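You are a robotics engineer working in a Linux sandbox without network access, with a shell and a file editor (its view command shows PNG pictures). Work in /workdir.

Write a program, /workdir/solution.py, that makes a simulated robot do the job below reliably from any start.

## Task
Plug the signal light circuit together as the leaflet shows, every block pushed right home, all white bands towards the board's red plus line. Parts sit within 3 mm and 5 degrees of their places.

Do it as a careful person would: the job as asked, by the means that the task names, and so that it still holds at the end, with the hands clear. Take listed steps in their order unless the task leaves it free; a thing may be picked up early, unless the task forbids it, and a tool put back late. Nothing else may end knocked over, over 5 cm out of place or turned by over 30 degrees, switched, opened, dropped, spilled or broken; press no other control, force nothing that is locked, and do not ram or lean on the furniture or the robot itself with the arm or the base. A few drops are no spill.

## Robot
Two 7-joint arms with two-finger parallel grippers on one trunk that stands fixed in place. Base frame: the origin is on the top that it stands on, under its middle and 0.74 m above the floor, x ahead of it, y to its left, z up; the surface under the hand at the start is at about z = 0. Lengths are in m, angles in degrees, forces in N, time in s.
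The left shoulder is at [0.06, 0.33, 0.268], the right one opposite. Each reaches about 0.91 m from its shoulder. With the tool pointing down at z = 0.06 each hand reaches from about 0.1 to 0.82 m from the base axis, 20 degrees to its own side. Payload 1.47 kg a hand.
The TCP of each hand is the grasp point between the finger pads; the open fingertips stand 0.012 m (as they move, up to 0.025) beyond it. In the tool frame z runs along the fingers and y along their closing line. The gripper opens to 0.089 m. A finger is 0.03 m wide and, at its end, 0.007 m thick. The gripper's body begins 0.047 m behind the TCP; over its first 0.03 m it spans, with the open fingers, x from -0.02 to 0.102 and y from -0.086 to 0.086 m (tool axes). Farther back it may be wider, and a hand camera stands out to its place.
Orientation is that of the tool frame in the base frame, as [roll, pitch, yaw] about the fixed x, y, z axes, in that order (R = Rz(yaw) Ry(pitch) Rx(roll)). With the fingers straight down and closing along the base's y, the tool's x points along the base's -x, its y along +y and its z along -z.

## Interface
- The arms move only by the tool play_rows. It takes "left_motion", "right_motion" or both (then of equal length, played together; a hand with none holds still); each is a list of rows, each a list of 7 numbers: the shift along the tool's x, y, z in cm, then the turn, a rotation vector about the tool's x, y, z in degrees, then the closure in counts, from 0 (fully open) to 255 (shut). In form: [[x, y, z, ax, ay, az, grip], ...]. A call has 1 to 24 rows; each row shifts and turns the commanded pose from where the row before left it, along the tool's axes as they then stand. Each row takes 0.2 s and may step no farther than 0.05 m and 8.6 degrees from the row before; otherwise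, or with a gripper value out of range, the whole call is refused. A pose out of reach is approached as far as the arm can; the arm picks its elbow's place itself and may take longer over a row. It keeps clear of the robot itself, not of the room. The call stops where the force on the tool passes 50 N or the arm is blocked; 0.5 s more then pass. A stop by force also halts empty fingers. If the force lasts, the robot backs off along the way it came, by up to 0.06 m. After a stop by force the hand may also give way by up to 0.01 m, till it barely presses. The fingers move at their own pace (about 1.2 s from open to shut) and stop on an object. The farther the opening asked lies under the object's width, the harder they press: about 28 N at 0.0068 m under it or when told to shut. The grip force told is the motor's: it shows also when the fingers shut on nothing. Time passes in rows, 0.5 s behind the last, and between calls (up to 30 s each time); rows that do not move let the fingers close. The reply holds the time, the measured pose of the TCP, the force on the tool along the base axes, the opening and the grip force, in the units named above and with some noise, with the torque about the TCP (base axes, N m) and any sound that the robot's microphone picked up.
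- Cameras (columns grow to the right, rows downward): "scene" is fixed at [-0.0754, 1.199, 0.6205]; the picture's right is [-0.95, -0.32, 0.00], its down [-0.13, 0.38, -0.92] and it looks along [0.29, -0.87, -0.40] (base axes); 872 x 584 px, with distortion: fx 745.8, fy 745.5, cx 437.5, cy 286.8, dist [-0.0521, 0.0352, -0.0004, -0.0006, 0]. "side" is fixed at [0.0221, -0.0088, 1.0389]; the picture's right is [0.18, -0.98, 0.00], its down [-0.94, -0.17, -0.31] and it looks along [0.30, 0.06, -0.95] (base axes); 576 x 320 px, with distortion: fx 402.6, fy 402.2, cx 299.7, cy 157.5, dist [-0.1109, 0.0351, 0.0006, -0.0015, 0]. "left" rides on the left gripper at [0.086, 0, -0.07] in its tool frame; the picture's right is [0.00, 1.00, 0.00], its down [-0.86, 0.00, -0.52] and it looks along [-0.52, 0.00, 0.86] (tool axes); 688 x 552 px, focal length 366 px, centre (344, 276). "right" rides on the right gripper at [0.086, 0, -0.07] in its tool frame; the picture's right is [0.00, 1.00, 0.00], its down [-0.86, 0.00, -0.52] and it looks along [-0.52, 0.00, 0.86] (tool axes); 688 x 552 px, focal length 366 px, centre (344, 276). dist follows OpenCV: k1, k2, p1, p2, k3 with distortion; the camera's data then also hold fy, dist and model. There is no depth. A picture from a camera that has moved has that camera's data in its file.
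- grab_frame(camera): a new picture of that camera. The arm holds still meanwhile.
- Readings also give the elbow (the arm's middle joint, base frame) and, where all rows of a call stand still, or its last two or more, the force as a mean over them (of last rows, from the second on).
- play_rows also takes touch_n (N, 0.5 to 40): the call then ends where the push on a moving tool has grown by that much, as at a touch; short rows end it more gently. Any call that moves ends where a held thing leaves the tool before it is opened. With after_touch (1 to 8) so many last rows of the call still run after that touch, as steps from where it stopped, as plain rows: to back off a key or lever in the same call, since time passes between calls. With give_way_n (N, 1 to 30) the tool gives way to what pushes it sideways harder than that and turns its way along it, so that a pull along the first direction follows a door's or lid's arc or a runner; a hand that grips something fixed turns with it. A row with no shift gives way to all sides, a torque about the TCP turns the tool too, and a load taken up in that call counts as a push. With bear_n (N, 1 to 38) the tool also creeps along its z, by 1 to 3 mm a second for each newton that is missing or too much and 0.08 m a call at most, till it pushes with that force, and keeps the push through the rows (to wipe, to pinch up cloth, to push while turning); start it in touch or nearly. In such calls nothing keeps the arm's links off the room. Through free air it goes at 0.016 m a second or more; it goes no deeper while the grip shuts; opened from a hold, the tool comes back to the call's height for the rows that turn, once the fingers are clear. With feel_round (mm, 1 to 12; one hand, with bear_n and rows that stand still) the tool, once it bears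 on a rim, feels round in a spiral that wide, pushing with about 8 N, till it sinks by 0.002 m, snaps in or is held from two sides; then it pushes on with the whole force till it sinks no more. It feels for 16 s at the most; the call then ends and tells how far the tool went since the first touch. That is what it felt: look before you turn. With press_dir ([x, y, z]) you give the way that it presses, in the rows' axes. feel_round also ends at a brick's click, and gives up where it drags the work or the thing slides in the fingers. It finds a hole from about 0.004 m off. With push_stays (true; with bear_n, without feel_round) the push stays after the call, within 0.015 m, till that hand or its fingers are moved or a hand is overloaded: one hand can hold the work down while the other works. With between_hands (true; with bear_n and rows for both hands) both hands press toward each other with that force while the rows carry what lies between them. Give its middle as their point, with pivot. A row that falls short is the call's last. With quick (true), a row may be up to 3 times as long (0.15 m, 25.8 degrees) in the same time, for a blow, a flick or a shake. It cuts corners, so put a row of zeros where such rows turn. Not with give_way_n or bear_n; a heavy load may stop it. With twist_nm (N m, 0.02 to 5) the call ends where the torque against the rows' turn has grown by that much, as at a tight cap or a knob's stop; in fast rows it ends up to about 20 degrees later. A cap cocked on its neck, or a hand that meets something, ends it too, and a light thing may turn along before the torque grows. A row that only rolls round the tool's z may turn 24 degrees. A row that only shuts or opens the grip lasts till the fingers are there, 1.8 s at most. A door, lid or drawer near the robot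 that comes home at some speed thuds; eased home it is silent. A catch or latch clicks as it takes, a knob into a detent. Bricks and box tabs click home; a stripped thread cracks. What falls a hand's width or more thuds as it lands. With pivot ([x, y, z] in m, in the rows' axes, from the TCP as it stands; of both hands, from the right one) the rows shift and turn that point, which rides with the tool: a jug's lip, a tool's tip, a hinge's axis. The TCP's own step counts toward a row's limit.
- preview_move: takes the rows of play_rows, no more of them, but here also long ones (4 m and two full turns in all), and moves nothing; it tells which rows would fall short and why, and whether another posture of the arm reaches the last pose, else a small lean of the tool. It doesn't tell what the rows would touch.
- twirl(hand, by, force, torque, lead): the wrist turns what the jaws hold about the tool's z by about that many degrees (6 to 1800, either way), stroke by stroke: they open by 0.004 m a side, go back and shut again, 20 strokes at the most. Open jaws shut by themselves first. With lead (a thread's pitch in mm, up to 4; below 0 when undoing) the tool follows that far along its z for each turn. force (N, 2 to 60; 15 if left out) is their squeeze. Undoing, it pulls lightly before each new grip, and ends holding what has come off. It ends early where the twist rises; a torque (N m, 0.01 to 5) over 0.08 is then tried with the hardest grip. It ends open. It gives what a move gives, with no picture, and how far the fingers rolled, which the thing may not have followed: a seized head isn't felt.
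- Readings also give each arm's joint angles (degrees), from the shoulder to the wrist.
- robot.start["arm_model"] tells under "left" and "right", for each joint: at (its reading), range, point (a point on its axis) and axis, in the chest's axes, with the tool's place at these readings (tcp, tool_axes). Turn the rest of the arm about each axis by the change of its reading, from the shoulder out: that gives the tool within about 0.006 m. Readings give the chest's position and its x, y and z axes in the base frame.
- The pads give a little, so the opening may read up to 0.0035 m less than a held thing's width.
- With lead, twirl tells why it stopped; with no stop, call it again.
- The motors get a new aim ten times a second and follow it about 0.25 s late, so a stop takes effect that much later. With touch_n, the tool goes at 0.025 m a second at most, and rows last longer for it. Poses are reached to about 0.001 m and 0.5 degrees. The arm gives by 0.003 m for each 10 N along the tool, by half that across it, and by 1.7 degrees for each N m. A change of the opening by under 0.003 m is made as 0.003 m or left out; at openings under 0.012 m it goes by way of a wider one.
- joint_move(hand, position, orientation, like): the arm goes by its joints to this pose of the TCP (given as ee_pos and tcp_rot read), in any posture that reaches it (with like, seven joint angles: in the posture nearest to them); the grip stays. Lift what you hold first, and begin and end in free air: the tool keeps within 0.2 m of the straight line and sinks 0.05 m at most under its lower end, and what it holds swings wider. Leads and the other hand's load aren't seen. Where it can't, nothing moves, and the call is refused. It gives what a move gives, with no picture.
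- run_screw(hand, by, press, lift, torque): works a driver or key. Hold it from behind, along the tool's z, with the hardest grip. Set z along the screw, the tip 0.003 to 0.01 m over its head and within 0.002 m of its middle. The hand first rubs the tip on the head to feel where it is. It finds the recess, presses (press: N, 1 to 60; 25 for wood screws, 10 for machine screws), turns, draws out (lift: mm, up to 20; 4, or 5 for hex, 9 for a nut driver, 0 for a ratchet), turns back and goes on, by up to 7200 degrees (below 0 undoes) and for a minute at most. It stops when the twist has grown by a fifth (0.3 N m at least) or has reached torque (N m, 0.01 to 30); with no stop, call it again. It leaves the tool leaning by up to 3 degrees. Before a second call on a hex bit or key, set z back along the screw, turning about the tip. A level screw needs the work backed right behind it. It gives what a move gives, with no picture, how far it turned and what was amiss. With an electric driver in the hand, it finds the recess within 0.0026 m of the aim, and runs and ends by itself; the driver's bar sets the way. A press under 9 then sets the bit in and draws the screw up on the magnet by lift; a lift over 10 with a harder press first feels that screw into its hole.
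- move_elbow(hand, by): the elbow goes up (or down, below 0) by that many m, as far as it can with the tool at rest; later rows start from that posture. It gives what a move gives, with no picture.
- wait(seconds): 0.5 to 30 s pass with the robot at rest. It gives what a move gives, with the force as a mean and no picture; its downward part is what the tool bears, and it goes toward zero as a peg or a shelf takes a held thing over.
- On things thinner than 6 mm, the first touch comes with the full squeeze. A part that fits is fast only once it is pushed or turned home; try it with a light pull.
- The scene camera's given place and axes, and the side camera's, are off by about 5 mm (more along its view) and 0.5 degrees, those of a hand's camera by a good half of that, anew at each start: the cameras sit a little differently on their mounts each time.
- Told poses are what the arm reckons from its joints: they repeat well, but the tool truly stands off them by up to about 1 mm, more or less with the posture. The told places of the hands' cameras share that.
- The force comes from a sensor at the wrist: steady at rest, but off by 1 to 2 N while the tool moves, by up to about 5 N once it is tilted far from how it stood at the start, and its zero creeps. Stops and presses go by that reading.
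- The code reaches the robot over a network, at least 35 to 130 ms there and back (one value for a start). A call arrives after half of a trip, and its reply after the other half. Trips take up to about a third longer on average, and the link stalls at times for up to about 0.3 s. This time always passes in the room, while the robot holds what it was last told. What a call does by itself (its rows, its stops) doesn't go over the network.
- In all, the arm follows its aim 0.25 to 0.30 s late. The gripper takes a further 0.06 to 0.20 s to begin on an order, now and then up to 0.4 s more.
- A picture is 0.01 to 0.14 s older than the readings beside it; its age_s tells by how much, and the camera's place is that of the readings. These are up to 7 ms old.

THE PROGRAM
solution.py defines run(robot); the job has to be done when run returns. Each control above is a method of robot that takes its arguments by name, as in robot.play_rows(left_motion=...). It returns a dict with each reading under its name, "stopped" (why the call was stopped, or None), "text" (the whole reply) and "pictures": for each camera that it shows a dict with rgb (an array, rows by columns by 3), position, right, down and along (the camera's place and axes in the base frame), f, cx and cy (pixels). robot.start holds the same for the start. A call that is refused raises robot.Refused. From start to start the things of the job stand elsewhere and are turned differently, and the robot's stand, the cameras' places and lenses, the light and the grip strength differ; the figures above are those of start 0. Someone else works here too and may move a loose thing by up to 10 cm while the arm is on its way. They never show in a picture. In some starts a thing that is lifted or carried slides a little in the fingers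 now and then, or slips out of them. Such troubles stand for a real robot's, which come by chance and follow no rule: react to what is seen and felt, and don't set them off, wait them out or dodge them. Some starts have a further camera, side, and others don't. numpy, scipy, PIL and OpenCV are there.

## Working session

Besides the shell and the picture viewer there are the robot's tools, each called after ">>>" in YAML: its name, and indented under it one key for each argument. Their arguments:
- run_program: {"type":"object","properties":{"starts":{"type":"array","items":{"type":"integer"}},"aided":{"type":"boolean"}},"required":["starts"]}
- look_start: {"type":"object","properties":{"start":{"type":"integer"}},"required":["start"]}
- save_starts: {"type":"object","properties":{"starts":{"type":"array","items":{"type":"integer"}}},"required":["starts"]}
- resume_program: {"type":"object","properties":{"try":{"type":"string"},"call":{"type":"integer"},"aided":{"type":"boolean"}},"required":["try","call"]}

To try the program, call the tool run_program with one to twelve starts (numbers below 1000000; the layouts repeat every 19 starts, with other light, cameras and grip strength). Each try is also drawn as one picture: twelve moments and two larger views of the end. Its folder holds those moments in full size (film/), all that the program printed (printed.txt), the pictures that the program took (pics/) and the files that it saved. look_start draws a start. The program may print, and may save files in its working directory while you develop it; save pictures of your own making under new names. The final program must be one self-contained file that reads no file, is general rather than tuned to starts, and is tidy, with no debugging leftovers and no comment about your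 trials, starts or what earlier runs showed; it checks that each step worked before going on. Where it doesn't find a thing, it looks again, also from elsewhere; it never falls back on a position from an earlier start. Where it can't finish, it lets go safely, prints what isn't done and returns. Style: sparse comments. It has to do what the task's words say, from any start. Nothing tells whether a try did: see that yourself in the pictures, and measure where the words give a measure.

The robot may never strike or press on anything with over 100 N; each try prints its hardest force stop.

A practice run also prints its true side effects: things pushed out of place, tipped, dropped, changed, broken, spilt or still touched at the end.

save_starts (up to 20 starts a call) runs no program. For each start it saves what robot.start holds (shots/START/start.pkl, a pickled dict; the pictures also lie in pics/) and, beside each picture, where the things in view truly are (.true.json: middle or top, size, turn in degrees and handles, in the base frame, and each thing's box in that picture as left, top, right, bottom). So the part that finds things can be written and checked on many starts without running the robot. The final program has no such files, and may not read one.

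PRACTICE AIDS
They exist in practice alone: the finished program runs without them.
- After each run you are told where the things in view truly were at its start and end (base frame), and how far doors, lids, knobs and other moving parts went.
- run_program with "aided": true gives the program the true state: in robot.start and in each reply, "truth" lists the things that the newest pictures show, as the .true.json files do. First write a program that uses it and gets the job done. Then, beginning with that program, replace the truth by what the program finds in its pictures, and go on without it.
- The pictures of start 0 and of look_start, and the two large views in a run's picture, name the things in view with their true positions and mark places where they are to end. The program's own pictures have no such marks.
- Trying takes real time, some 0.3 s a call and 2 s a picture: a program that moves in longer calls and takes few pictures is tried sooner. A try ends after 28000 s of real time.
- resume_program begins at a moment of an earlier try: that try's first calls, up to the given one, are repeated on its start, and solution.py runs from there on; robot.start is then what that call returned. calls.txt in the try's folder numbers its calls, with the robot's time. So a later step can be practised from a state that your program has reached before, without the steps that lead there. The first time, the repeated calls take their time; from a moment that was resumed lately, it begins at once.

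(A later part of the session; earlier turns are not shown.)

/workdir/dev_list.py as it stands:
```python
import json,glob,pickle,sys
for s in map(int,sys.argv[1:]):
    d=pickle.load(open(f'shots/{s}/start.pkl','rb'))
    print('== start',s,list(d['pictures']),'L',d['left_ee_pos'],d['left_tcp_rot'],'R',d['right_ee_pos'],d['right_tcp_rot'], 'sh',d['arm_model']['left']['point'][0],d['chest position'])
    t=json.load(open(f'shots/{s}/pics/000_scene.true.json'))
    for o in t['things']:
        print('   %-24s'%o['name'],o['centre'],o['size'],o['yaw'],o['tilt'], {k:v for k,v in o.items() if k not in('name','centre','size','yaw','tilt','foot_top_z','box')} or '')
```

View /tmp/m_a.png

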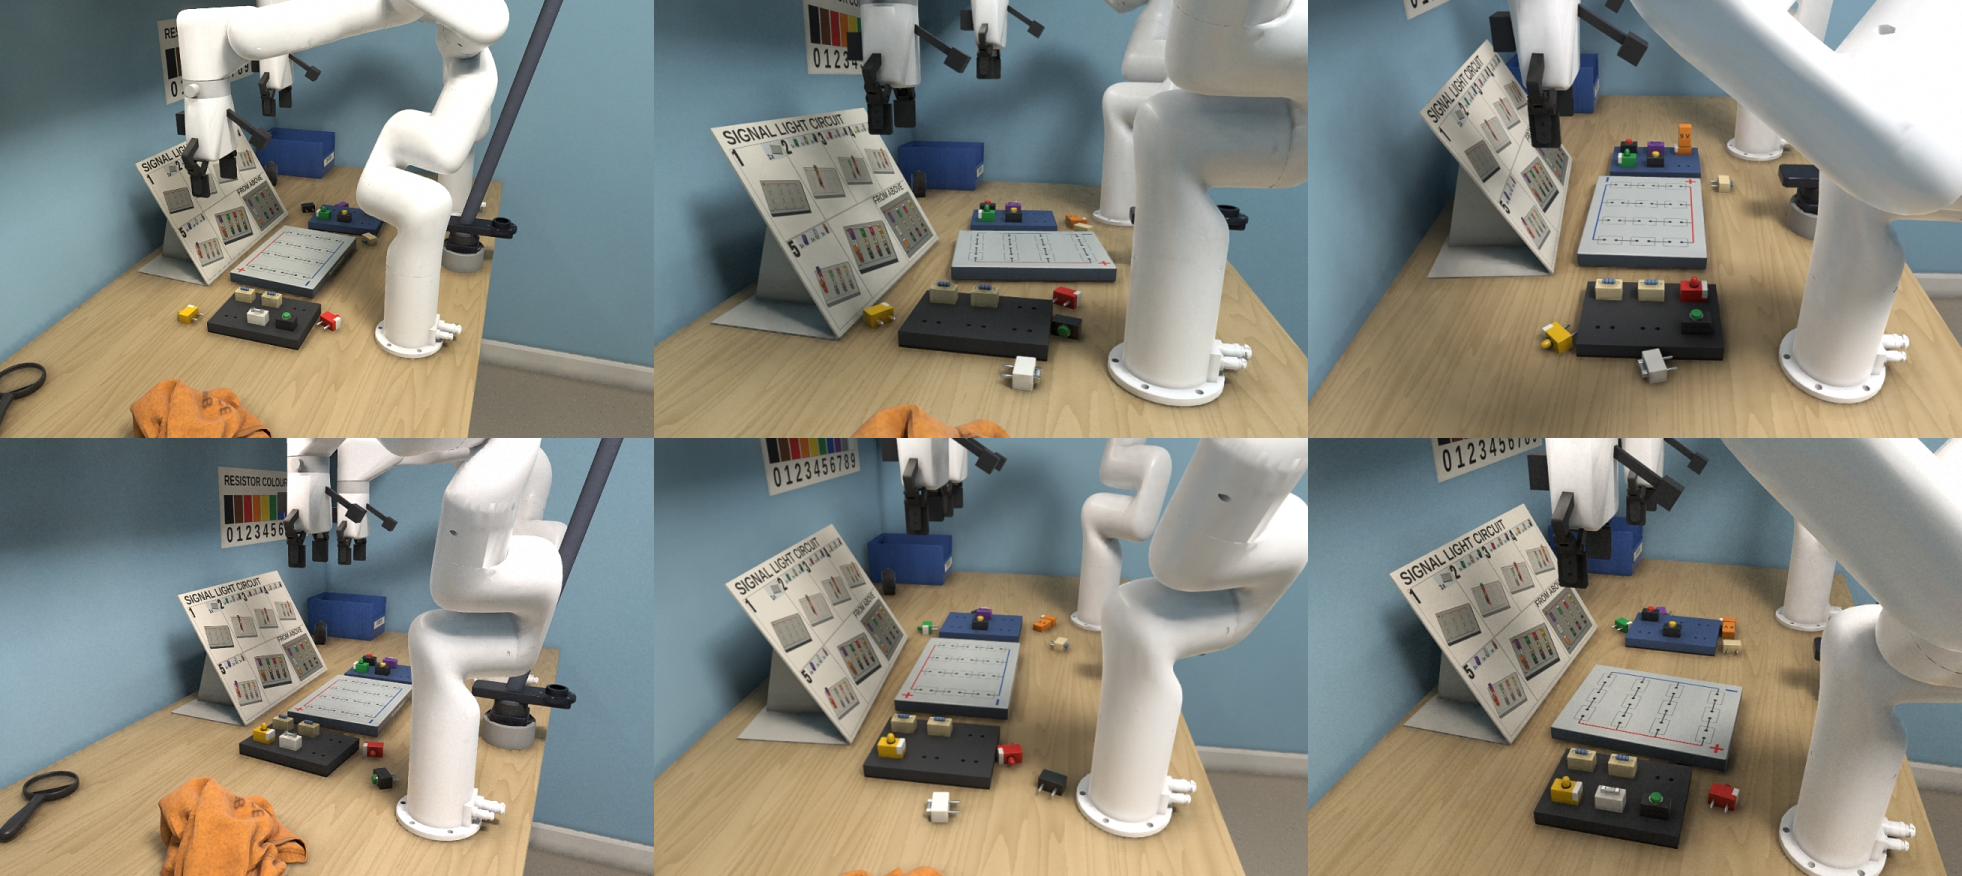

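```bash
cd /workdir; python3 dev_list.py 10 11 12 13 14 15 16 17 18
```

```text
== start 10 ['scene', 'right', 'left', 'side'] L [0.3974, 0.2376, 0.3389] [-180.0, 0.0, 179.9] R [0.3756, -0.1091, 0.3194] [180.0, 0.0, 180.0] sh [0.06, 0.33, 0.0] [0.0, -0.0001, 0.2679]
   plug-in board            [0.335, 0.07, 0.014] [0.27, 0.2, 0.028] -90.0 0 
   battery block            [0.219, -0.186, 0.01] [0.021, 0.036, 0.079] 89.0 92 
   fuse block               [0.335, 0.347, 0.029] [0.021, 0.036, 0.044] -90.0 0 
   link block               [0.344, -0.205, 0.029] [0.021, 0.036, 0.045] -92.0 0 
   green button block       [0.277, 0.347, 0.029] [0.021, 0.036, 0.044] -90.0 0 
   resistor block           [0.393, 0.283, 0.029] [0.021, 0.036, 0.044] -90.0 0 
   green light block        [0.404, -0.142, 0.033] [0.021, 0.036, 0.051] -92.0 0 
   red button block         [0.402, -0.206, 0.029] [0.021, 0.036, 0.044] -92.0 0 
   resistor block           [0.158, -0.103, 0.011] [0.021, 0.036, 0.044] -37.0 90 
   red light block          [0.277, 0.283, 0.033] [0.021, 0.036, 0.051] 90.0 0 
   yellow button block      [0.346, -0.141, 0.029] [0.021, 0.036, 0.044] -92.0 0 
   resistor block           [0.335, 0.283, 0.029] [0.021, 0.036, 0.044] -90.0 0 
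   yellow light block       [0.481, 0.341, 0.011] [0.021, 0.036, 0.051] -170.0 90 
   blue block rack          [0.345, -0.173, 0.011] [0.128, 0.184, 0.022] -92.0 0 
   black block rack         [0.335, 0.315, 0.011] [0.128, 0.184, 0.022] -90.0 0 
   signal circuit leaflet   [0.611, 0.081, 0.133] [0.42, 0.193, 0.265] -91.0 0 
== start 11 ['scene', 'right', 'left', 'side'] L [0.393, 0.3221, 0.2977] [180.0, -0.1, -180.0] R [0.3775, -0.1045, 0.3424] [-180.0, 0.0, -180.0] sh [0.06, 0.33, 0.0] [-0.0001, 0.0, 0.2681]
   plug-in board            [0.335, 0.07, 0.014] [0.27, 0.2, 0.028] -90.0 0 
   battery block            [0.184, -0.246, 0.01] [0.021, 0.036, 0.079] -25.0 92 
   fuse block               [0.335, 0.347, 0.029] [0.021, 0.036, 0.044] -90.0 0 
   link block               [0.344, -0.219, 0.029] [0.021, 0.036, 0.045] -86.0 0 
   green button block       [0.277, 0.347, 0.029] [0.021, 0.036, 0.044] -90.0 0 
   resistor block           [0.449, 0.294, 0.011] [0.021, 0.036, 0.044] -71.0 90 
   green light block        [0.397, -0.15, 0.033] [0.021, 0.036, 0.051] -86.0 0 
   red button block         [0.401, -0.214, 0.029] [0.021, 0.036, 0.044] -86.0 0 
   resistor block           [0.209, -0.173, 0.011] [0.021, 0.036, 0.044] -56.0 90 
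   red light block          [0.277, 0.283, 0.033] [0.021, 0.036, 0.051] 90.0 0 
   yellow button block      [0.339, -0.155, 0.029] [0.021, 0.036, 0.044] -86.0 0 
   resistor block           [0.335, 0.283, 0.029] [0.021, 0.036, 0.044] -90.0 0 
   yellow light block       [0.411, 0.438, 0.011] [0.021, 0.036, 0.051] 142.0 90 
   black block rack         [0.335, 0.315, 0.011] [0.128, 0.184, 0.022] -90.0 0 
   blue block rack          [0.341, -0.187, 0.011] [0.128, 0.184, 0.022] -86.0 0 
   signal circuit leaflet   [0.58, 0.03, 0.133] [0.42, 0.193, 0.265] -85.0 0 
== start 12 ['scene', 'right', 'left', 'side'] L [0.4181, 0.3322, 0.2961] [-179.9, 0.0, -179.9] R [0.3894, -0.0416, 0.2979] [-180.0, 0.0, -179.9] sh [0.06, 0.33, 0.0] [0.0001, -0.0001, 0.2679]
   plug-in board            [0.335, 0.07, 0.014] [0.27, 0.2, 0.028] -90.0 0 
   battery block            [0.217, -0.24, 0.01] [0.021, 0.036, 0.079] 84.0 92 
   fuse block               [0.335, 0.347, 0.029] [0.021, 0.036, 0.044] -90.0 0 
   link block               [0.346, -0.217, 0.029] [0.021, 0.036, 0.045] -87.0 0 
   green button block       [0.277, 0.347, 0.029] [0.021, 0.036, 0.044] -90.0 0 
   resistor block           [0.393, 0.283, 0.029] [0.021, 0.036, 0.044] -90.0 0 
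   green light block        [0.395, -0.093, 0.011] [0.021, 0.036, 0.051] 107.0 90 
   red button block         [0.404, -0.214, 0.029] [0.021, 0.036, 0.044] -87.0 0 
   resistor block           [0.228, -0.143, 0.011] [0.021, 0.036, 0.044] 113.0 90 
   red light block          [0.235, 0.237, 0.011] [0.021, 0.036, 0.051] 93.0 90 
   yellow button block      [0.343, -0.153, 0.029] [0.021, 0.036, 0.044] -87.0 0 
   resistor block           [0.335, 0.283, 0.029] [0.021, 0.036, 0.044] -90.0 0 
   yellow light block       [0.393, 0.347, 0.033] [0.021, 0.036, 0.051] 90.0 0 
   signal circuit leaflet   [0.592, 0.002, 0.133] [0.42, 0.193, 0.265] -89.0 0 
   black block rack         [0.335, 0.315, 0.011] [0.128, 0.184, 0.022] -90.0 0 
   blue block rack          [0.344, -0.185, 0.011] [0.128, 0.184, 0.022] -87.0 0 
== start 13 ['scene', 'right', 'left', 'side'] L [0.4597, 0.2075, 0.2491] [-180.0, 0.0, -179.9] R [0.4318, -0.1668, 0.2515] [180.0, 0.1, -179.9] sh [0.06, 0.33, 0.0] [-0.0, -0.0, 0.268]
   plug-in board            [0.335, 0.02, 0.014] [0.27, 0.2, 0.028] -90.0 0 
   battery block            [0.214, -0.333, 0.01] [0.021, 0.036, 0.079] -46.0 92 
   fuse block               [0.335, 0.297, 0.029] [0.021, 0.036, 0.044] -90.0 0 
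   link block               [0.339, -0.248, 0.029] [0.021, 0.036, 0.045] -93.0 0 
   green button block       [0.277, 0.297, 0.029] [0.021, 0.036, 0.044] -90.0 0 
   resistor block           [0.393, 0.233, 0.029] [0.021, 0.036, 0.044] -90.0 0 
   green light block        [0.4, -0.187, 0.033] [0.021, 0.036, 0.051] -93.0 0 
   red button block         [0.396, -0.251, 0.029] [0.021, 0.036, 0.044] -93.0 0 
   resistor block           [0.166, -0.149, 0.011] [0.021, 0.036, 0.044] -136.0 90 
   red light block          [0.199, 0.23, 0.011] [0.021, 0.036, 0.051] 81.0 90 
   yellow button block      [0.342, -0.184, 0.029] [0.021, 0.036, 0.044] -93.0 0 
   resistor block           [0.335, 0.233, 0.029] [0.021, 0.036, 0.044] -90.0 0 
   yellow light block       [0.393, 0.297, 0.033] [0.021, 0.036, 0.051] 90.0 0 
   signal circuit leaflet   [0.608, 0.138, 0.133] [0.42, 0.193, 0.265] -92.0 0 
   blue block rack          [0.34, -0.216, 0.011] [0.128, 0.184, 0.022] -93.0 0 
   black block rack         [0.335, 0.265, 0.011] [0.128, 0.184, 0.022] -90.0 0 
== start 14 ['scene', 'right', 'left', 'side'] L [0.425, 0.3234, 0.2583] [-179.9, 0.0, 180.0] R [0.3913, -0.0182, 0.3537] [180.0, 0.0, -180.0] sh [0.06, 0.33, 0.0] [0.0001, -0.0001, 0.2678]
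   plug-in board            [0.299, 0.067, 0.014] [0.27, 0.2, 0.028] -42.0 0 
   battery block            [0.215, -0.237, 0.01] [0.021, 0.036, 0.079] -94.0 92 
   fuse block               [0.335, 0.347, 0.029] [0.021, 0.036, 0.044] -90.0 0 
   link block               [0.335, -0.207, 0.029] [0.021, 0.036, 0.045] -90.0 0 
   green button block       [0.277, 0.347, 0.029] [0.021, 0.036, 0.044] -90.0 0 
   resistor block           [0.393, 0.283, 0.029] [0.021, 0.036, 0.044] -90.0 0 
   green light block        [0.393, -0.143, 0.033] [0.021, 0.036, 0.051] -90.0 0 
   red button block         [0.401, -0.295, 0.011] [0.021, 0.036, 0.044] -78.0 90 
   resistor block           [0.277, -0.143, 0.029] [0.021, 0.036, 0.044] -90.0 0 
   red light block          [0.184, 0.277, 0.011] [0.021, 0.036, 0.051] 140.0 90 
   yellow button block      [0.335, -0.143, 0.029] [0.021, 0.036, 0.044] -90.0 0 
   resistor block           [0.335, 0.283, 0.029] [0.021, 0.036, 0.044] -90.0 0 
   yellow light block       [0.386, 0.444, 0.011] [0.021, 0.036, 0.051] -28.0 90 
   black block rack         [0.335, 0.315, 0.011] [0.128, 0.184, 0.022] -90.0 0 
   signal circuit leaflet   [0.608, -0.004, 0.133] [0.42, 0.193, 0.265] -89.0 0 
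   blue block rack          [0.335, -0.175, 0.011] [0.128, 0.184, 0.022] -90.0 0 
== start 15 ['scene', 'right', 'left', 'side'] L [0.4208, 0.2609, 0.267] [-179.9, 0.0, -179.9] R [0.3902, -0.0334, 0.2928] [-180.0, 0.0, 180.0] sh [0.06, 0.33, 0.0] [-0.0002, 0.0, 0.268]
   plug-in board            [0.304, 0.076, 0.014] [0.27, 0.2, 0.028] -14.0 0 
   battery block            [0.265, -0.19, 0.047] [0.021, 0.036, 0.079] -93.0 0 
   fuse block               [0.335, 0.347, 0.029] [0.021, 0.036, 0.044] -90.0 0 
   link block               [0.323, -0.193, 0.029] [0.021, 0.036, 0.045] -93.0 0 
   green button block       [0.277, 0.347, 0.029] [0.021, 0.036, 0.044] -90.0 0 
   resistor block           [0.393, 0.283, 0.029] [0.021, 0.036, 0.044] -90.0 0 
   green light block        [0.44, -0.098, 0.011] [0.021, 0.036, 0.051] -82.0 90 
   red button block         [0.381, -0.196, 0.029] [0.021, 0.036, 0.044] -93.0 0 
   resistor block           [0.269, -0.126, 0.029] [0.021, 0.036, 0.044] -93.0 0 
   red light block          [0.191, 0.284, 0.011] [0.021, 0.036, 0.051] 151.0 90 
   yellow button block      [0.327, -0.129, 0.029] [0.021, 0.036, 0.044] -93.0 0 
   resistor block           [0.335, 0.283, 0.029] [0.021, 0.036, 0.044] -90.0 0 
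   yellow light block       [0.393, 0.347, 0.033] [0.021, 0.036, 0.051] 90.0 0 
   black block rack         [0.335, 0.315, 0.011] [0.128, 0.184, 0.022] -90.0 0 
   signal circuit leaflet   [0.583, 0.009, 0.133] [0.42, 0.193, 0.265] -93.0 0 
   blue block rack          [0.325, -0.161, 0.011] [0.128, 0.184, 0.022] -93.0 0 
== start 16 ['scene', 'right', 'left', 'side'] L [0.4085, 0.2176, 0.3136] [180.0, 0.0, 180.0] R [0.429, -0.1734, 0.2839] [-179.8, -0.1, -180.0] sh [0.06, 0.33, 0.0] [0.0001, 0.0, 0.268]
   plug-in board            [0.329, 0.0, 0.014] [0.27, 0.2, 0.028] 179.0 0 
   battery block            [0.183, -0.265, 0.01] [0.021, 0.036, 0.079] -120.0 92 
   fuse block               [0.335, 0.284, 0.029] [0.021, 0.036, 0.044] -88.0 0 
   link block               [0.335, -0.257, 0.029] [0.021, 0.036, 0.045] -90.0 0 
   green button block       [0.277, 0.282, 0.029] [0.021, 0.036, 0.044] -88.0 0 
   resistor block           [0.395, 0.222, 0.029] [0.021, 0.036, 0.044] -88.0 0 
   green light block        [0.393, -0.193, 0.033] [0.021, 0.036, 0.051] -90.0 0 
   red button block         [0.393, -0.257, 0.029] [0.021, 0.036, 0.044] -90.0 0 
   resistor block           [0.153, -0.174, 0.011] [0.021, 0.036, 0.044] -166.0 90 
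   red light block          [0.185, 0.206, 0.011] [0.021, 0.036, 0.051] -78.0 90 
   yellow button block      [0.335, -0.193, 0.029] [0.021, 0.036, 0.044] -90.0 0 
   resistor block           [0.337, 0.22, 0.029] [0.021, 0.036, 0.044] -88.0 0 
   yellow light block       [0.393, 0.286, 0.033] [0.021, 0.036, 0.051] 92.0 0 
   blue block rack          [0.335, -0.225, 0.011] [0.128, 0.184, 0.022] -90.0 0 
   black block rack         [0.336, 0.252, 0.011] [0.128, 0.184, 0.022] -88.0 0 
   signal circuit leaflet   [0.6, 0.05, 0.133] [0.42, 0.193, 0.265] -91.0 0 
== start 17 ['scene', 'right', 'left', 'side'] L [0.3326, 0.2069, 0.3563] [-180.0, 0.1, 180.0] R [0.3719, -0.1217, 0.3434] [-180.0, 0.0, -179.9] sh [0.06, 0.33, 0.0] [0.0001, 0.0001, 0.268]
   plug-in board            [0.335, 0.07, 0.014] [0.27, 0.2, 0.028] -90.0 0 
   battery block            [0.157, -0.181, 0.01] [0.021, 0.036, 0.079] 61.0 92 
   fuse block               [0.31, 0.417, 0.011] [0.021, 0.036, 0.044] -151.0 90 
   link block               [0.295, -0.275, 0.011] [0.021, 0.036, 0.045] -34.0 90 
   green button block       [0.277, 0.347, 0.029] [0.021, 0.036, 0.044] -90.0 0 
   resistor block           [0.393, 0.283, 0.029] [0.021, 0.036, 0.044] -90.0 0 
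   green light block        [0.406, -0.129, 0.033] [0.021, 0.036, 0.051] -87.0 0 
   red button block         [0.409, -0.193, 0.029] [0.021, 0.036, 0.044] -87.0 0 
   resistor block           [0.216, -0.105, 0.011] [0.021, 0.036, 0.044] -53.0 90 
   red light block          [0.2, 0.294, 0.011] [0.021, 0.036, 0.051] 4.0 90 
   yellow button block      [0.348, -0.132, 0.029] [0.021, 0.036, 0.044] -87.0 0 
   resistor block           [0.335, 0.283, 0.029] [0.021, 0.036, 0.044] -90.0 0 
   yellow light block       [0.46, 0.338, 0.011] [0.021, 0.036, 0.051] -114.0 90 
   blue block rack          [0.349, -0.164, 0.011] [0.128, 0.184, 0.022] -87.0 0 
   black block rack         [0.335, 0.315, 0.011] [0.128, 0.184, 0.022] -90.0 0 
   signal circuit leaflet   [0.582, 0.026, 0.133] [0.42, 0.193, 0.265] -94.0 0 
== start 18 ['scene', 'right', 'left', 'side'] L [0.4348, 0.4107, 0.2662] [180.0, 0.0, -179.9] R [0.3169, -0.0493, 0.3377] [-180.0, 0.0, -180.0] sh [0.06, 0.33, 0.0] [0.0, -0.0001, 0.268]
   plug-in board            [0.235, 0.07, 0.014] [0.27, 0.2, 0.028] -90.0 0 
   battery block            [0.177, -0.207, 0.047] [0.021, 0.036, 0.079] -90.0 0 
   fuse block               [0.21, 0.417, 0.011] [0.021, 0.036, 0.044] -6.0 90 
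   link block               [0.235, -0.207, 0.029] [0.021, 0.036, 0.045] -90.0 0 
   green button block       [0.176, 0.344, 0.029] [0.021, 0.036, 0.044] -93.0 0 
   resistor block           [0.288, 0.274, 0.029] [0.021, 0.036, 0.044] -93.0 0 
   green light block        [0.293, -0.143, 0.033] [0.021, 0.036, 0.051] -90.0 0 
   red button block         [0.361, -0.208, 0.011] [0.021, 0.036, 0.044] 154.0 90 
   resistor block           [0.113, -0.203, 0.011] [0.021, 0.036, 0.044] -96.0 90 
   red light block          [0.173, 0.28, 0.033] [0.021, 0.036, 0.051] 87.0 0 
   yellow button block      [0.198, -0.087, 0.011] [0.021, 0.036, 0.044] -21.0 90 
   resistor block           [0.23, 0.277, 0.029] [0.021, 0.036, 0.044] -93.0 0 
   yellow light block       [0.292, 0.338, 0.033] [0.021, 0.036, 0.051] 87.0 0 
   black block rack         [0.232, 0.309, 0.011] [0.128, 0.184, 0.022] -93.0 0 
   signal circuit leaflet   [0.503, 0.121, 0.133] [0.42, 0.193, 0.265] -93.0 0 
   blue block rack          [0.235, -0.175, 0.011] [0.128, 0.184, 0.022] -90.0 0 
```

View /tmp/m_b.png

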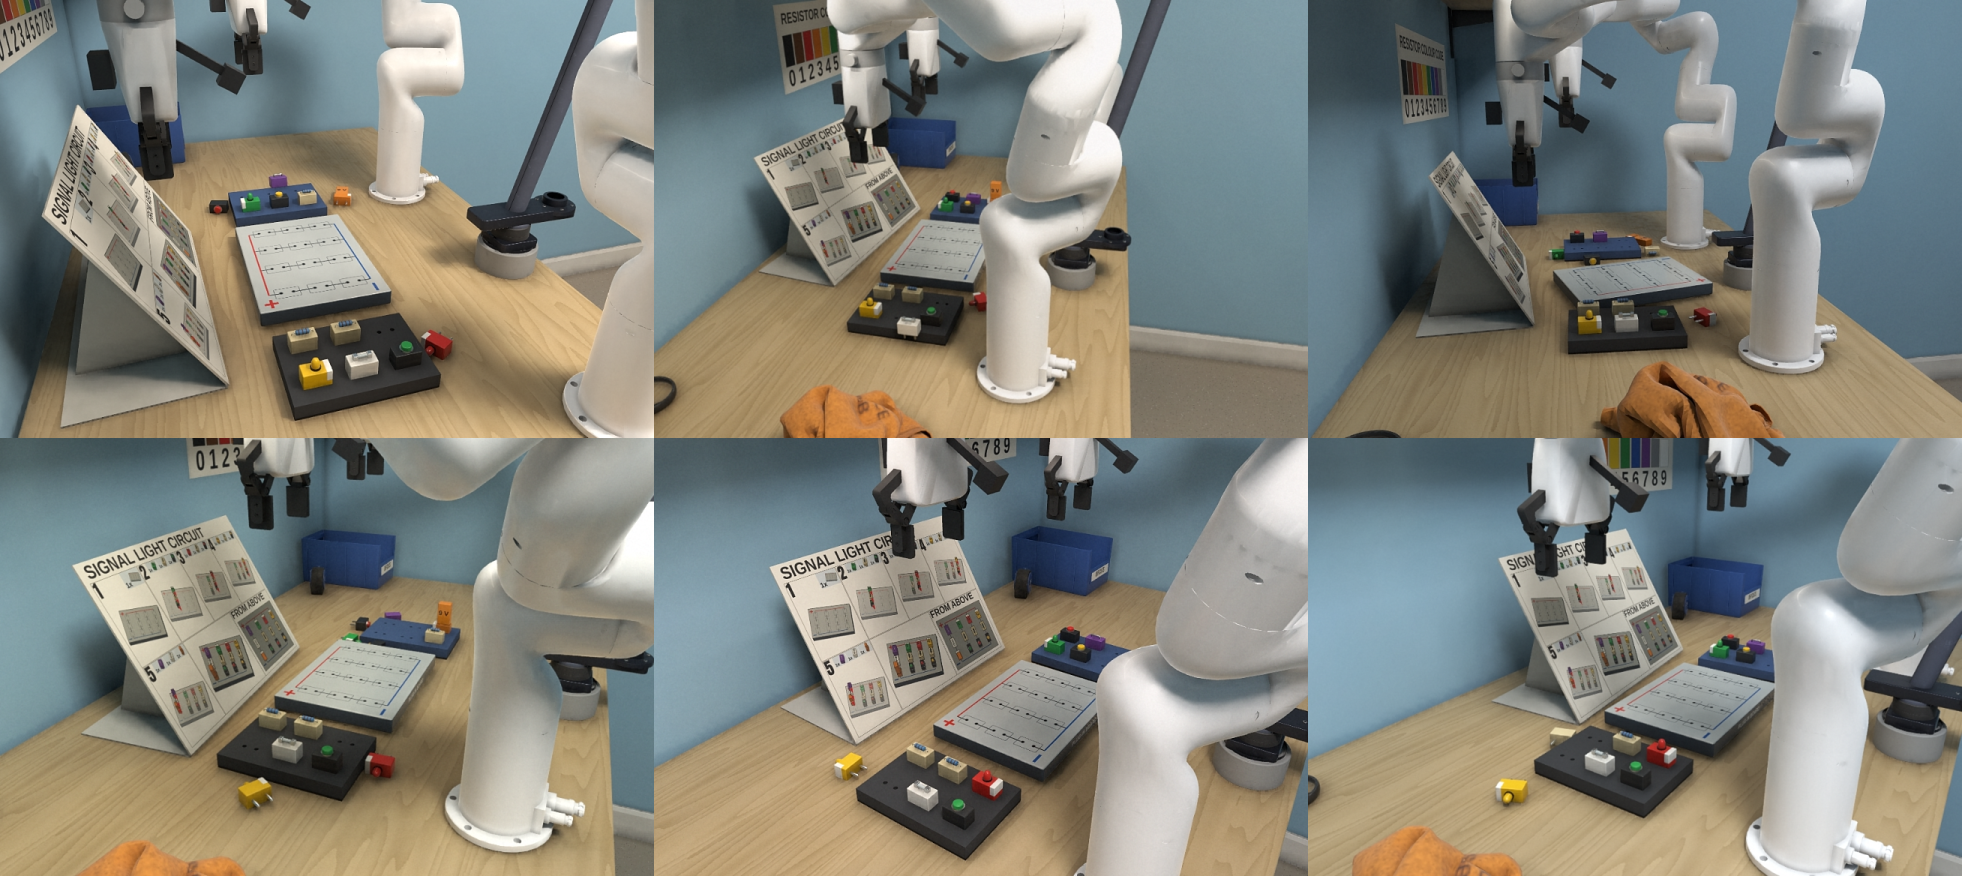

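View /tmp/m_c.png

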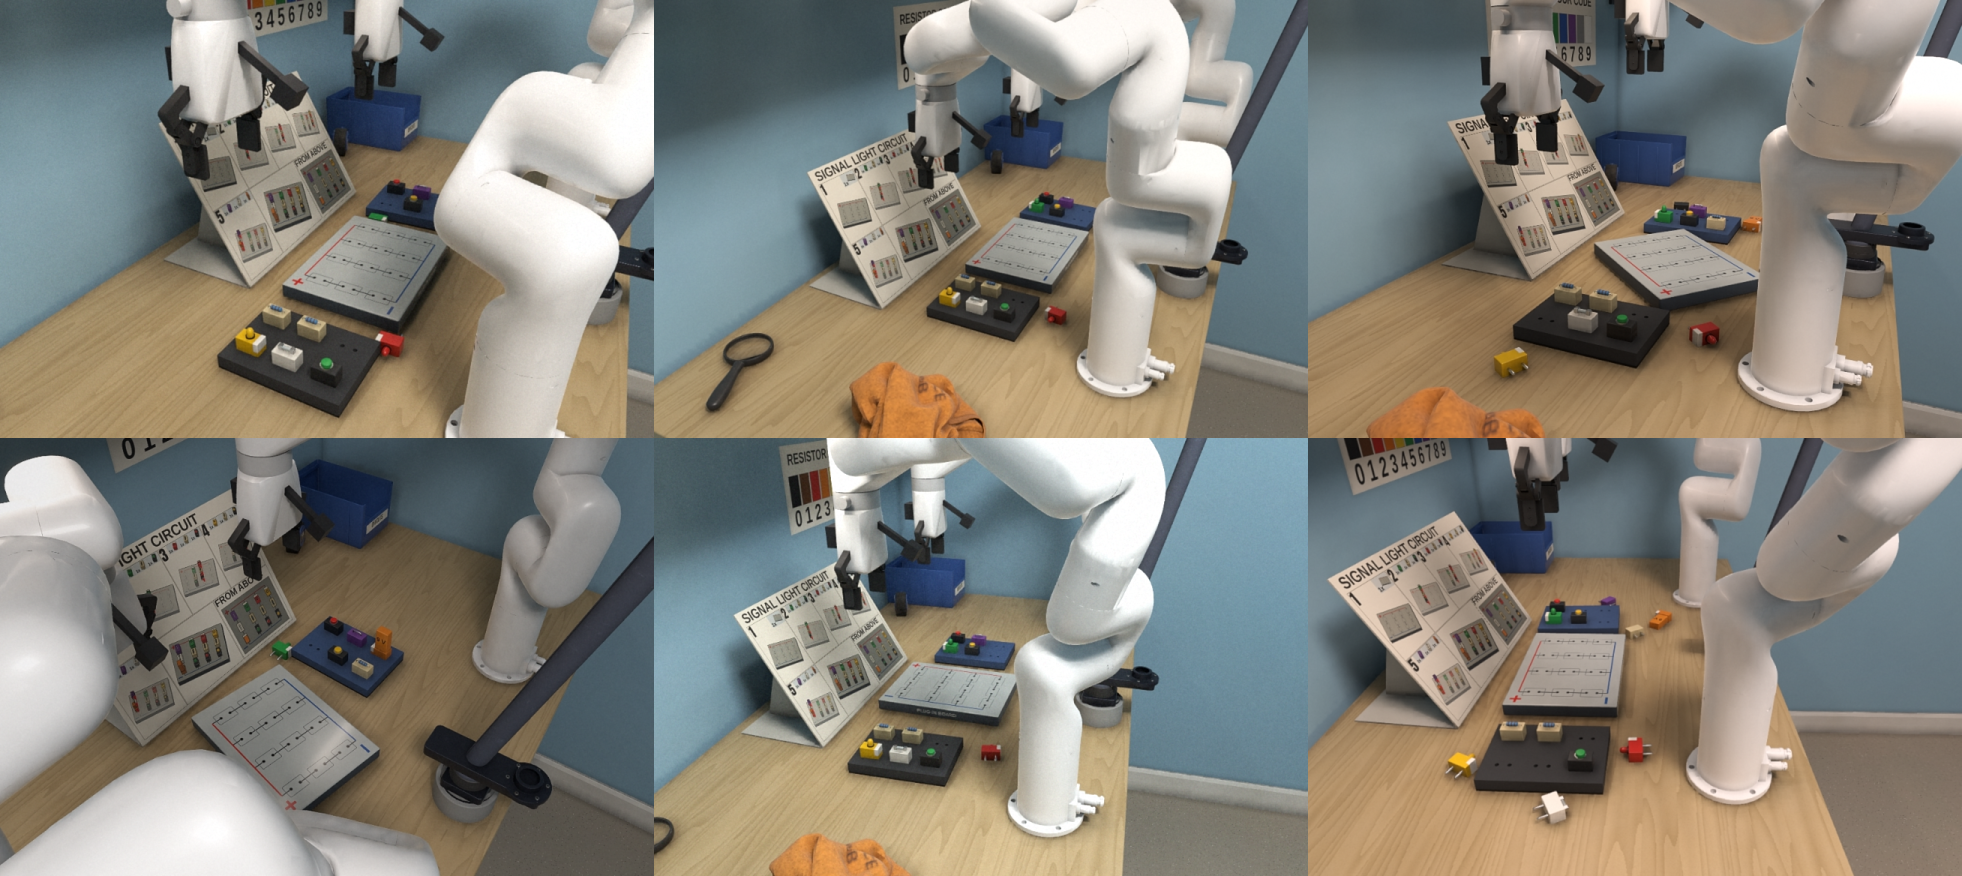

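```bash
cd /workdir; python3 -c "
import cv2,numpy as np
for name,rng in (('a',range(0,9)),('b',range(9,18))):
    ims=[cv2.rotate(cv2.imread(f'shots/{s}/pics/000_right.png'),cv2.ROTATE_180) for s in rng]
    cv2.imwrite(f'/tmp/m_{name}.png',np.vstack([np.hstack(ims[:3]),np.hstack(ims[3:6]),np.hstack(ims[6:])]))
"
```

```text
(no output)
```

View /tmp/m_a.png

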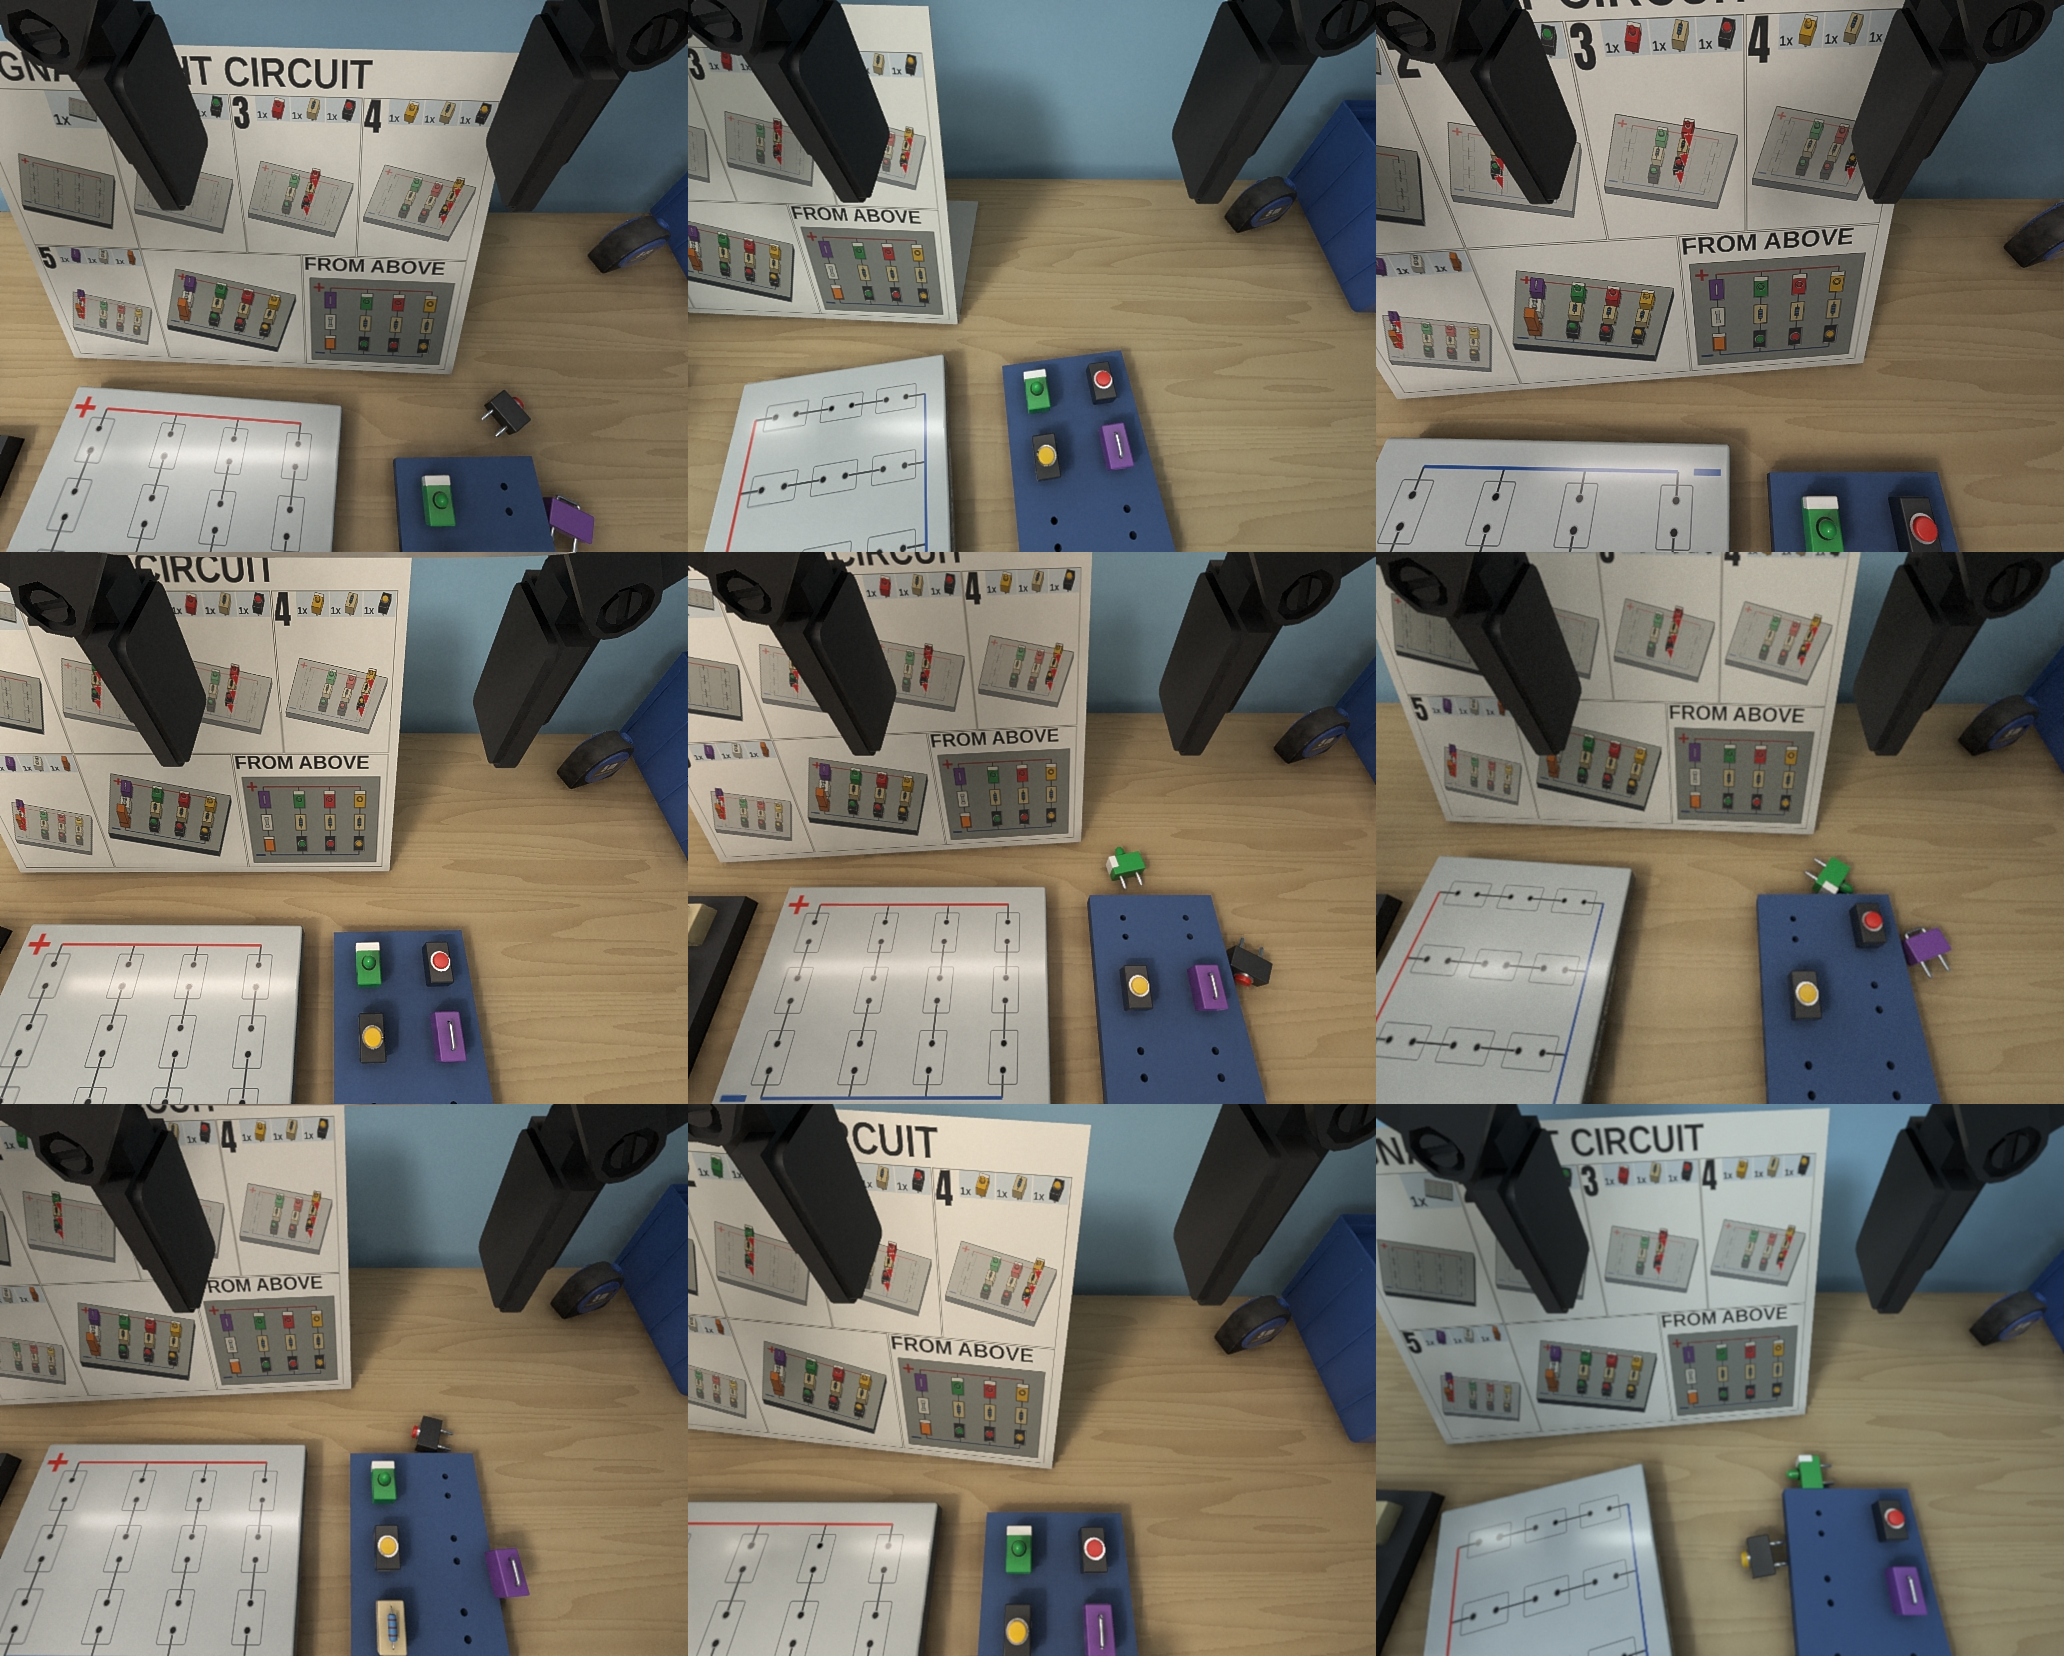

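```bash
mkdir -p /workdir/dev && cd /workdir && mv dev_list.py dev/list.py && cat > dev/explore_base.py <<'E'
import math, os, pickle
import numpy as np
from scipy.spatial.transform import Rotation as Rot

def rpy(r): return Rot.from_euler('xyz', r, degrees=True).as_matrix()
def Rz(a): return Rot.from_euler('z', a, degrees=True).as_matrix()
def Rx(a): return Rot.from_euler('x', a, degrees=True).as_matrix()
def Ry(a): return Rot.from_euler('y', a, degrees=True).as_matrix()
DOWN = np.diag([-1., 1, -1])

class X:
    def __init__(s, robot):
        s.r = robot; s.last = robot.start; s.g = {'left': 0, 'right': 0}; s.n = 0; s.log = []
    def pose(s, h):
        return np.array(s.last[h+'_ee_pos']), rpy(s.last[h+'_tcp_rot'])
    def rows(s, h, p, R, grip=None, step=0.04, ang=8.0):
        p0, R0 = s.pose(h)
        p = np.array(p, float)
        if grip is not None: s.g[h] = grip
        rv = Rot.from_matrix(R0.T @ R).as_rotvec()
        n = max(1, math.ceil(np.linalg.norm(p-p0)/step), math.ceil(np.degrees(np.linalg.norm(rv))/ang))
        out = []; Rc = R0
        for i in range(n):
            out.append(list(Rc.T @ (p-p0)/n*100) + list(np.degrees(rv)/n) + [s.g[h]])
            Rc = Rc @ Rot.from_rotvec(rv/n).as_matrix()
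        return [[float(v) for v in r] for r in out]
    def go(s, h, p, R, grip=None, step=0.04, ang=8.0, **kw):
        rows = s.rows(h, p, R, grip, step, ang)
        for i in range(0, len(rows), 24):
            s.last = s.r.play_rows(**{h+'_motion': rows[i:i+24]}, **kw)
            if s.last['stopped']: break
        p1, R1 = s.pose(h)
        print(h, 't=%.1f' % s.last['time'], 'err mm', np.round((p1-p)*1000, 1), 'deg %.2f' % np.degrees(Rot.from_matrix(R1.T@R).magnitude()), 'F', s.last[h+'_contact_force'], 'w', s.last[h+'_gripper_width'], s.last[h+'_grip_force'], 'q', s.last[h+'_joint angles'], s.last['stopped'] or '', [l for l in s.last['text'].split('\n') if 'sound' in l or 'hear' in l] or '')
        return s.last
    def grip(s, h, g):
        s.g[h] = g
        s.last = s.r.play_rows(**{h+'_motion': [[0,0,0,0,0,0,g]]})
        print(h, 'grip', g, 't=%.1f' % s.last['time'], s.last[h+'_gripper_width'], s.last[h+'_grip_force'], s.last[h+'_contact_force'], s.last['stopped'] or '')
    def pic(s, c, tag):
        r = s.r.grab_frame(camera=c)
        s.last = {**s.last, **r}
        d = {k: v for k, v in r.items()}
        pickle.dump(d, open(f'{tag}.pkl', 'wb'))
        return r
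    def thing(s, name, k=0):
        return [t for t in s.r.start['truth'] if t['name'] == name][k]
E
cat > dev/e1.py <<'E'
def run(robot):
    x = X(robot)
    print(os.getcwd(), os.listdir('.'), os.path.exists('/workdir/dev'))
    print([m for m in dir(robot) if not m.startswith('_')])
    print(robot.start['truth'])
    x.go('right', [0.33,-0.25,0.25], DOWN)
    print(x.last['text']); print(x.last.keys(), x.last.get('pictures',{}).keys())
    x.go('left', [0.40,0.12,0.2], Ry(-25)@DOWN)
    r=x.pic('left','leaf1')
    print(r['text'], r.keys())
    x.go('left', [0.42,-0.02,0.14], Ry(-25)@DOWN)
    x.pic('left','leaf2')
    x.go('left', [0.30,0.12,0.2], Ry(25)@DOWN)
    x.pic('left','board1')
    x.go('left', [0.33,0.365,0.2], DOWN)
    x.go('left', [0.33,0.365,0.08], DOWN)
    x.pic('left','rackL')
    x.go('left', [0.49,0.40,0.08], DOWN)
    x.pic('left','yellow')
    x.go('right', [0.30,-0.14,0.13], DOWN)
    x.pic('right','rackR')
    x.go('right', [0.45,-0.19,0.13], DOWN)
    x.go('right', [0.45,-0.19,0.07], DOWN)
    x.pic('right','redb')
    for g in (50,100,150,200,255,128,0):
        x.grip('right', g)
E
cat dev/explore_base.py dev/e1.py > solution.py
```

```text
(no output)
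```

>>> run_program:
  starts: [0]
  aided: true

```text
start 0: the program ran to its end; ended at 29 s after 24 calls; force stops 0; side effects: none; picture: runs/002_start0/film.png
truly, at the start (base frame, m): plug-in board middle [0.365, 0.12, 0.014], turned -94.0 degrees; battery block middle [0.261, -0.17, 0.047], turned -89.0 degrees; fuse block middle [0.335, 0.397, 0.029], turned -90.0 degrees; link block middle [0.358, -0.22, 0.011], turned 110.0 degrees; green button block middle [0.277, 0.397, 0.029], turned -90.0 degrees; resistor block middle [0.393, 0.333, 0.029], turned -90.0 degrees; green light block middle [0.376, -0.104, 0.033], turned -89.0 degrees; red button block middle [0.45, -0.186, 0.011], turned -55.0 degrees; resistor block middle [0.23, -0.041, 0.011], turned -129.0 degrees; red light block middle [0.212, 0.338, 0.011], turned -117.0 degrees; yellow button block middle [0.318, -0.105, 0.029], turned -89.0 degrees; resistor block middle [0.335, 0.333, 0.029], turned -90.0 degrees; yellow light block middle [0.483, 0.402, 0.011], turned -27.0 degrees; black block rack middle [0.335, 0.365, 0.011], turned -90.0 degrees; signal circuit leaflet middle [0.598, 0.066, 0.133], turned -92.0 degrees; blue block rack middle [0.318, -0.137, 0.011], turned -89.0 degrees
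truly, at the end (base frame, m): plug-in board middle [0.365, 0.12, 0.014], turned -94.0 degrees; battery block middle [0.261, -0.17, 0.047], turned -89.0 degrees; fuse block middle [0.335, 0.397, 0.029], turned -90.0 degrees; link block middle [0.358, -0.22, 0.011], turned 110.0 degrees; green button block middle [0.277, 0.397, 0.029], turned -90.0 degrees; resistor block middle [0.393, 0.333, 0.029], turned -90.0 degrees; green light block middle [0.376, -0.104, 0.033], turned -89.0 degrees; red button block middle [0.45, -0.186, 0.011], turned -55.0 degrees; resistor block middle [0.23, -0.041, 0.011], turned -129.0 degrees; red light block middle [0.212, 0.338, 0.011], turned -117.0 degrees; yellow button block middle [0.318, -0.105, 0.029], turned -89.0 degrees; resistor block middle [0.335, 0.333, 0.029], turned -90.0 degrees; yellow light block middle [0.483, 0.402, 0.011], turned -27.0 degrees; blue block rack middle [0.318, -0.137, 0.011], turned -89.0 degrees; black block rack middle [0.335, 0.365, 0.011], turned -90.0 degrees; tape measure middle [0.65, -0.38, 0.033], turned -70.0 degrees
 [0.0189, 0.204, 0.535]
right_ee_pos: [0.33, -0.2495, 0.2499]
right_tcp_rot: [-180.0, 0.0, 180.0]
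right_contact_force: [0.0, -0.1, 0.0]
right_torque: [0.0, 0.0, 0.01]
right_gripper_width: 0.0887
right_grip_force: 0.0
right_joint angles: [17.8, -39.1, -1.0, 147.0, -0.7, 72.0, -162.8]
right_elbow: [-0.077, -0.375, 0.529]
right joints allow a turn about the tool's z of: [300.0, -90.0]
chest position: [0.0, 0.0002, 0.2683]
chest axes: [[1.0, 0.0, 0.0], [0.0, 1.0, 0.0], [0.0, 0.0, 1.0]]
dict_keys(['stopped', 'text', 'time', 'left_ee_pos', 'left_tcp_rot', 'left_contact_force', 'left_torque', 'left_gripper_width', 'left_grip_force', 'left_joint angles', 'left_elbow', 'right_ee_pos', 'right_tcp_rot', 'right_contact_force', 'right_torque', 'right_gripper_width', 'right_grip_force', 'right_joint angles', 'right_elbow', "right joints allow a turn about the tool's z of", 'chest position', 'chest axes', 'truth', 'pictures']) dict_keys([])
left t=5.0 err mm [-0.1 -1.   0. ] deg 0.41 F [-0.1, 0.0, -0.1] w 0.0887 0.0 q [-34.9, -64.0, 67.1, 147.9, 59.7, 54.6, 174.1]  
taken dict_keys(['stopped', 'text', 'taken', 'truth', 'pictures'])
left t=6.2 err mm [-14.3  98.   42.1] deg 0.21 F [0.1, 0.2, 0.1] w 0.0887 0.2 q [-39.7, -69.3, 74.1, 142.9, 67.2, 57.9, 175.5]  
left t=8.3 err mm [0.4 0.6 0. ] deg 0.32 F [0.0, -0.2, 0.2] w 0.0887 0.1 q [-59.7, -56.3, 70.3, 126.9, 47.3, 108.0, 169.0]  
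left t=10.5 err mm [-0.9 -0.1  0. ] deg 0.52 F [0.0, -0.4, 0.1] w 0.0887 0.0 q [-64.7, -59.2, 46.6, 152.2, 39.0, 80.2, 135.4]  
left t=12.0 err mm [0.4 0.3 0. ] deg 0.30 F [0.1, 0.1, 0.4] w 0.0887 0.2 q [-67.3, -49.2, 67.7, 162.6, 55.9, 57.5, 132.0]  
left t=13.7 err mm [0.9 1.  0.5] deg 0.42 F [-0.1, -0.2, 0.1] w 0.0887 0.1 q [-111.8, -39.1, 99.4, 131.5, 50.9, 53.5, 134.3]  
right t=15.4 err mm [ 0.5  0.6 -0.1] deg 0.22 F [0.3, 0.0, -0.3] w 0.0887 0.0 q [26.7, -24.2, 12.1, 157.3, 6.6, 46.8, -146.8]  
right t=17.7 err mm [-1.2 -0.2 -0.2] deg 0.22 F [-0.1, 0.3, 0.1] w 0.0887 0.1 q [17.9, -2.7, 1.8, 137.5, 0.3, 45.0, -160.5]  
right t=19.5 err mm [ 0.2 -1.1 -0.4] deg 0.22 F [-0.1, -0.1, -0.5] w 0.0887 0.0 q [17.7, 5.4, 1.9, 140.1, -0.1, 34.3, -160.4]  
right grip 50 t=20.8 0.072 0.1 [0.2, -0.1, -0.2] 
right grip 100 t=22.0 0.054 0.0 [0.1, -0.2, -0.2] 
right grip 150 t=23.2 0.0367 0.0 [0.1, -0.1, -0.2] 
right grip 200 t=24.5 0.0187 0.1 [-0.1, 0.0, 0.0] 
right grip 255 t=25.7 0.0 22.3 [0.1, 0.0, 0.0] 
right grip 128 t=27.3 0.0436 0.0 [0.1, 0.0, 0.0] 
right grip 0 t=28.7 0.0887 0.1 [0.1, 0.1, 0.1]
```

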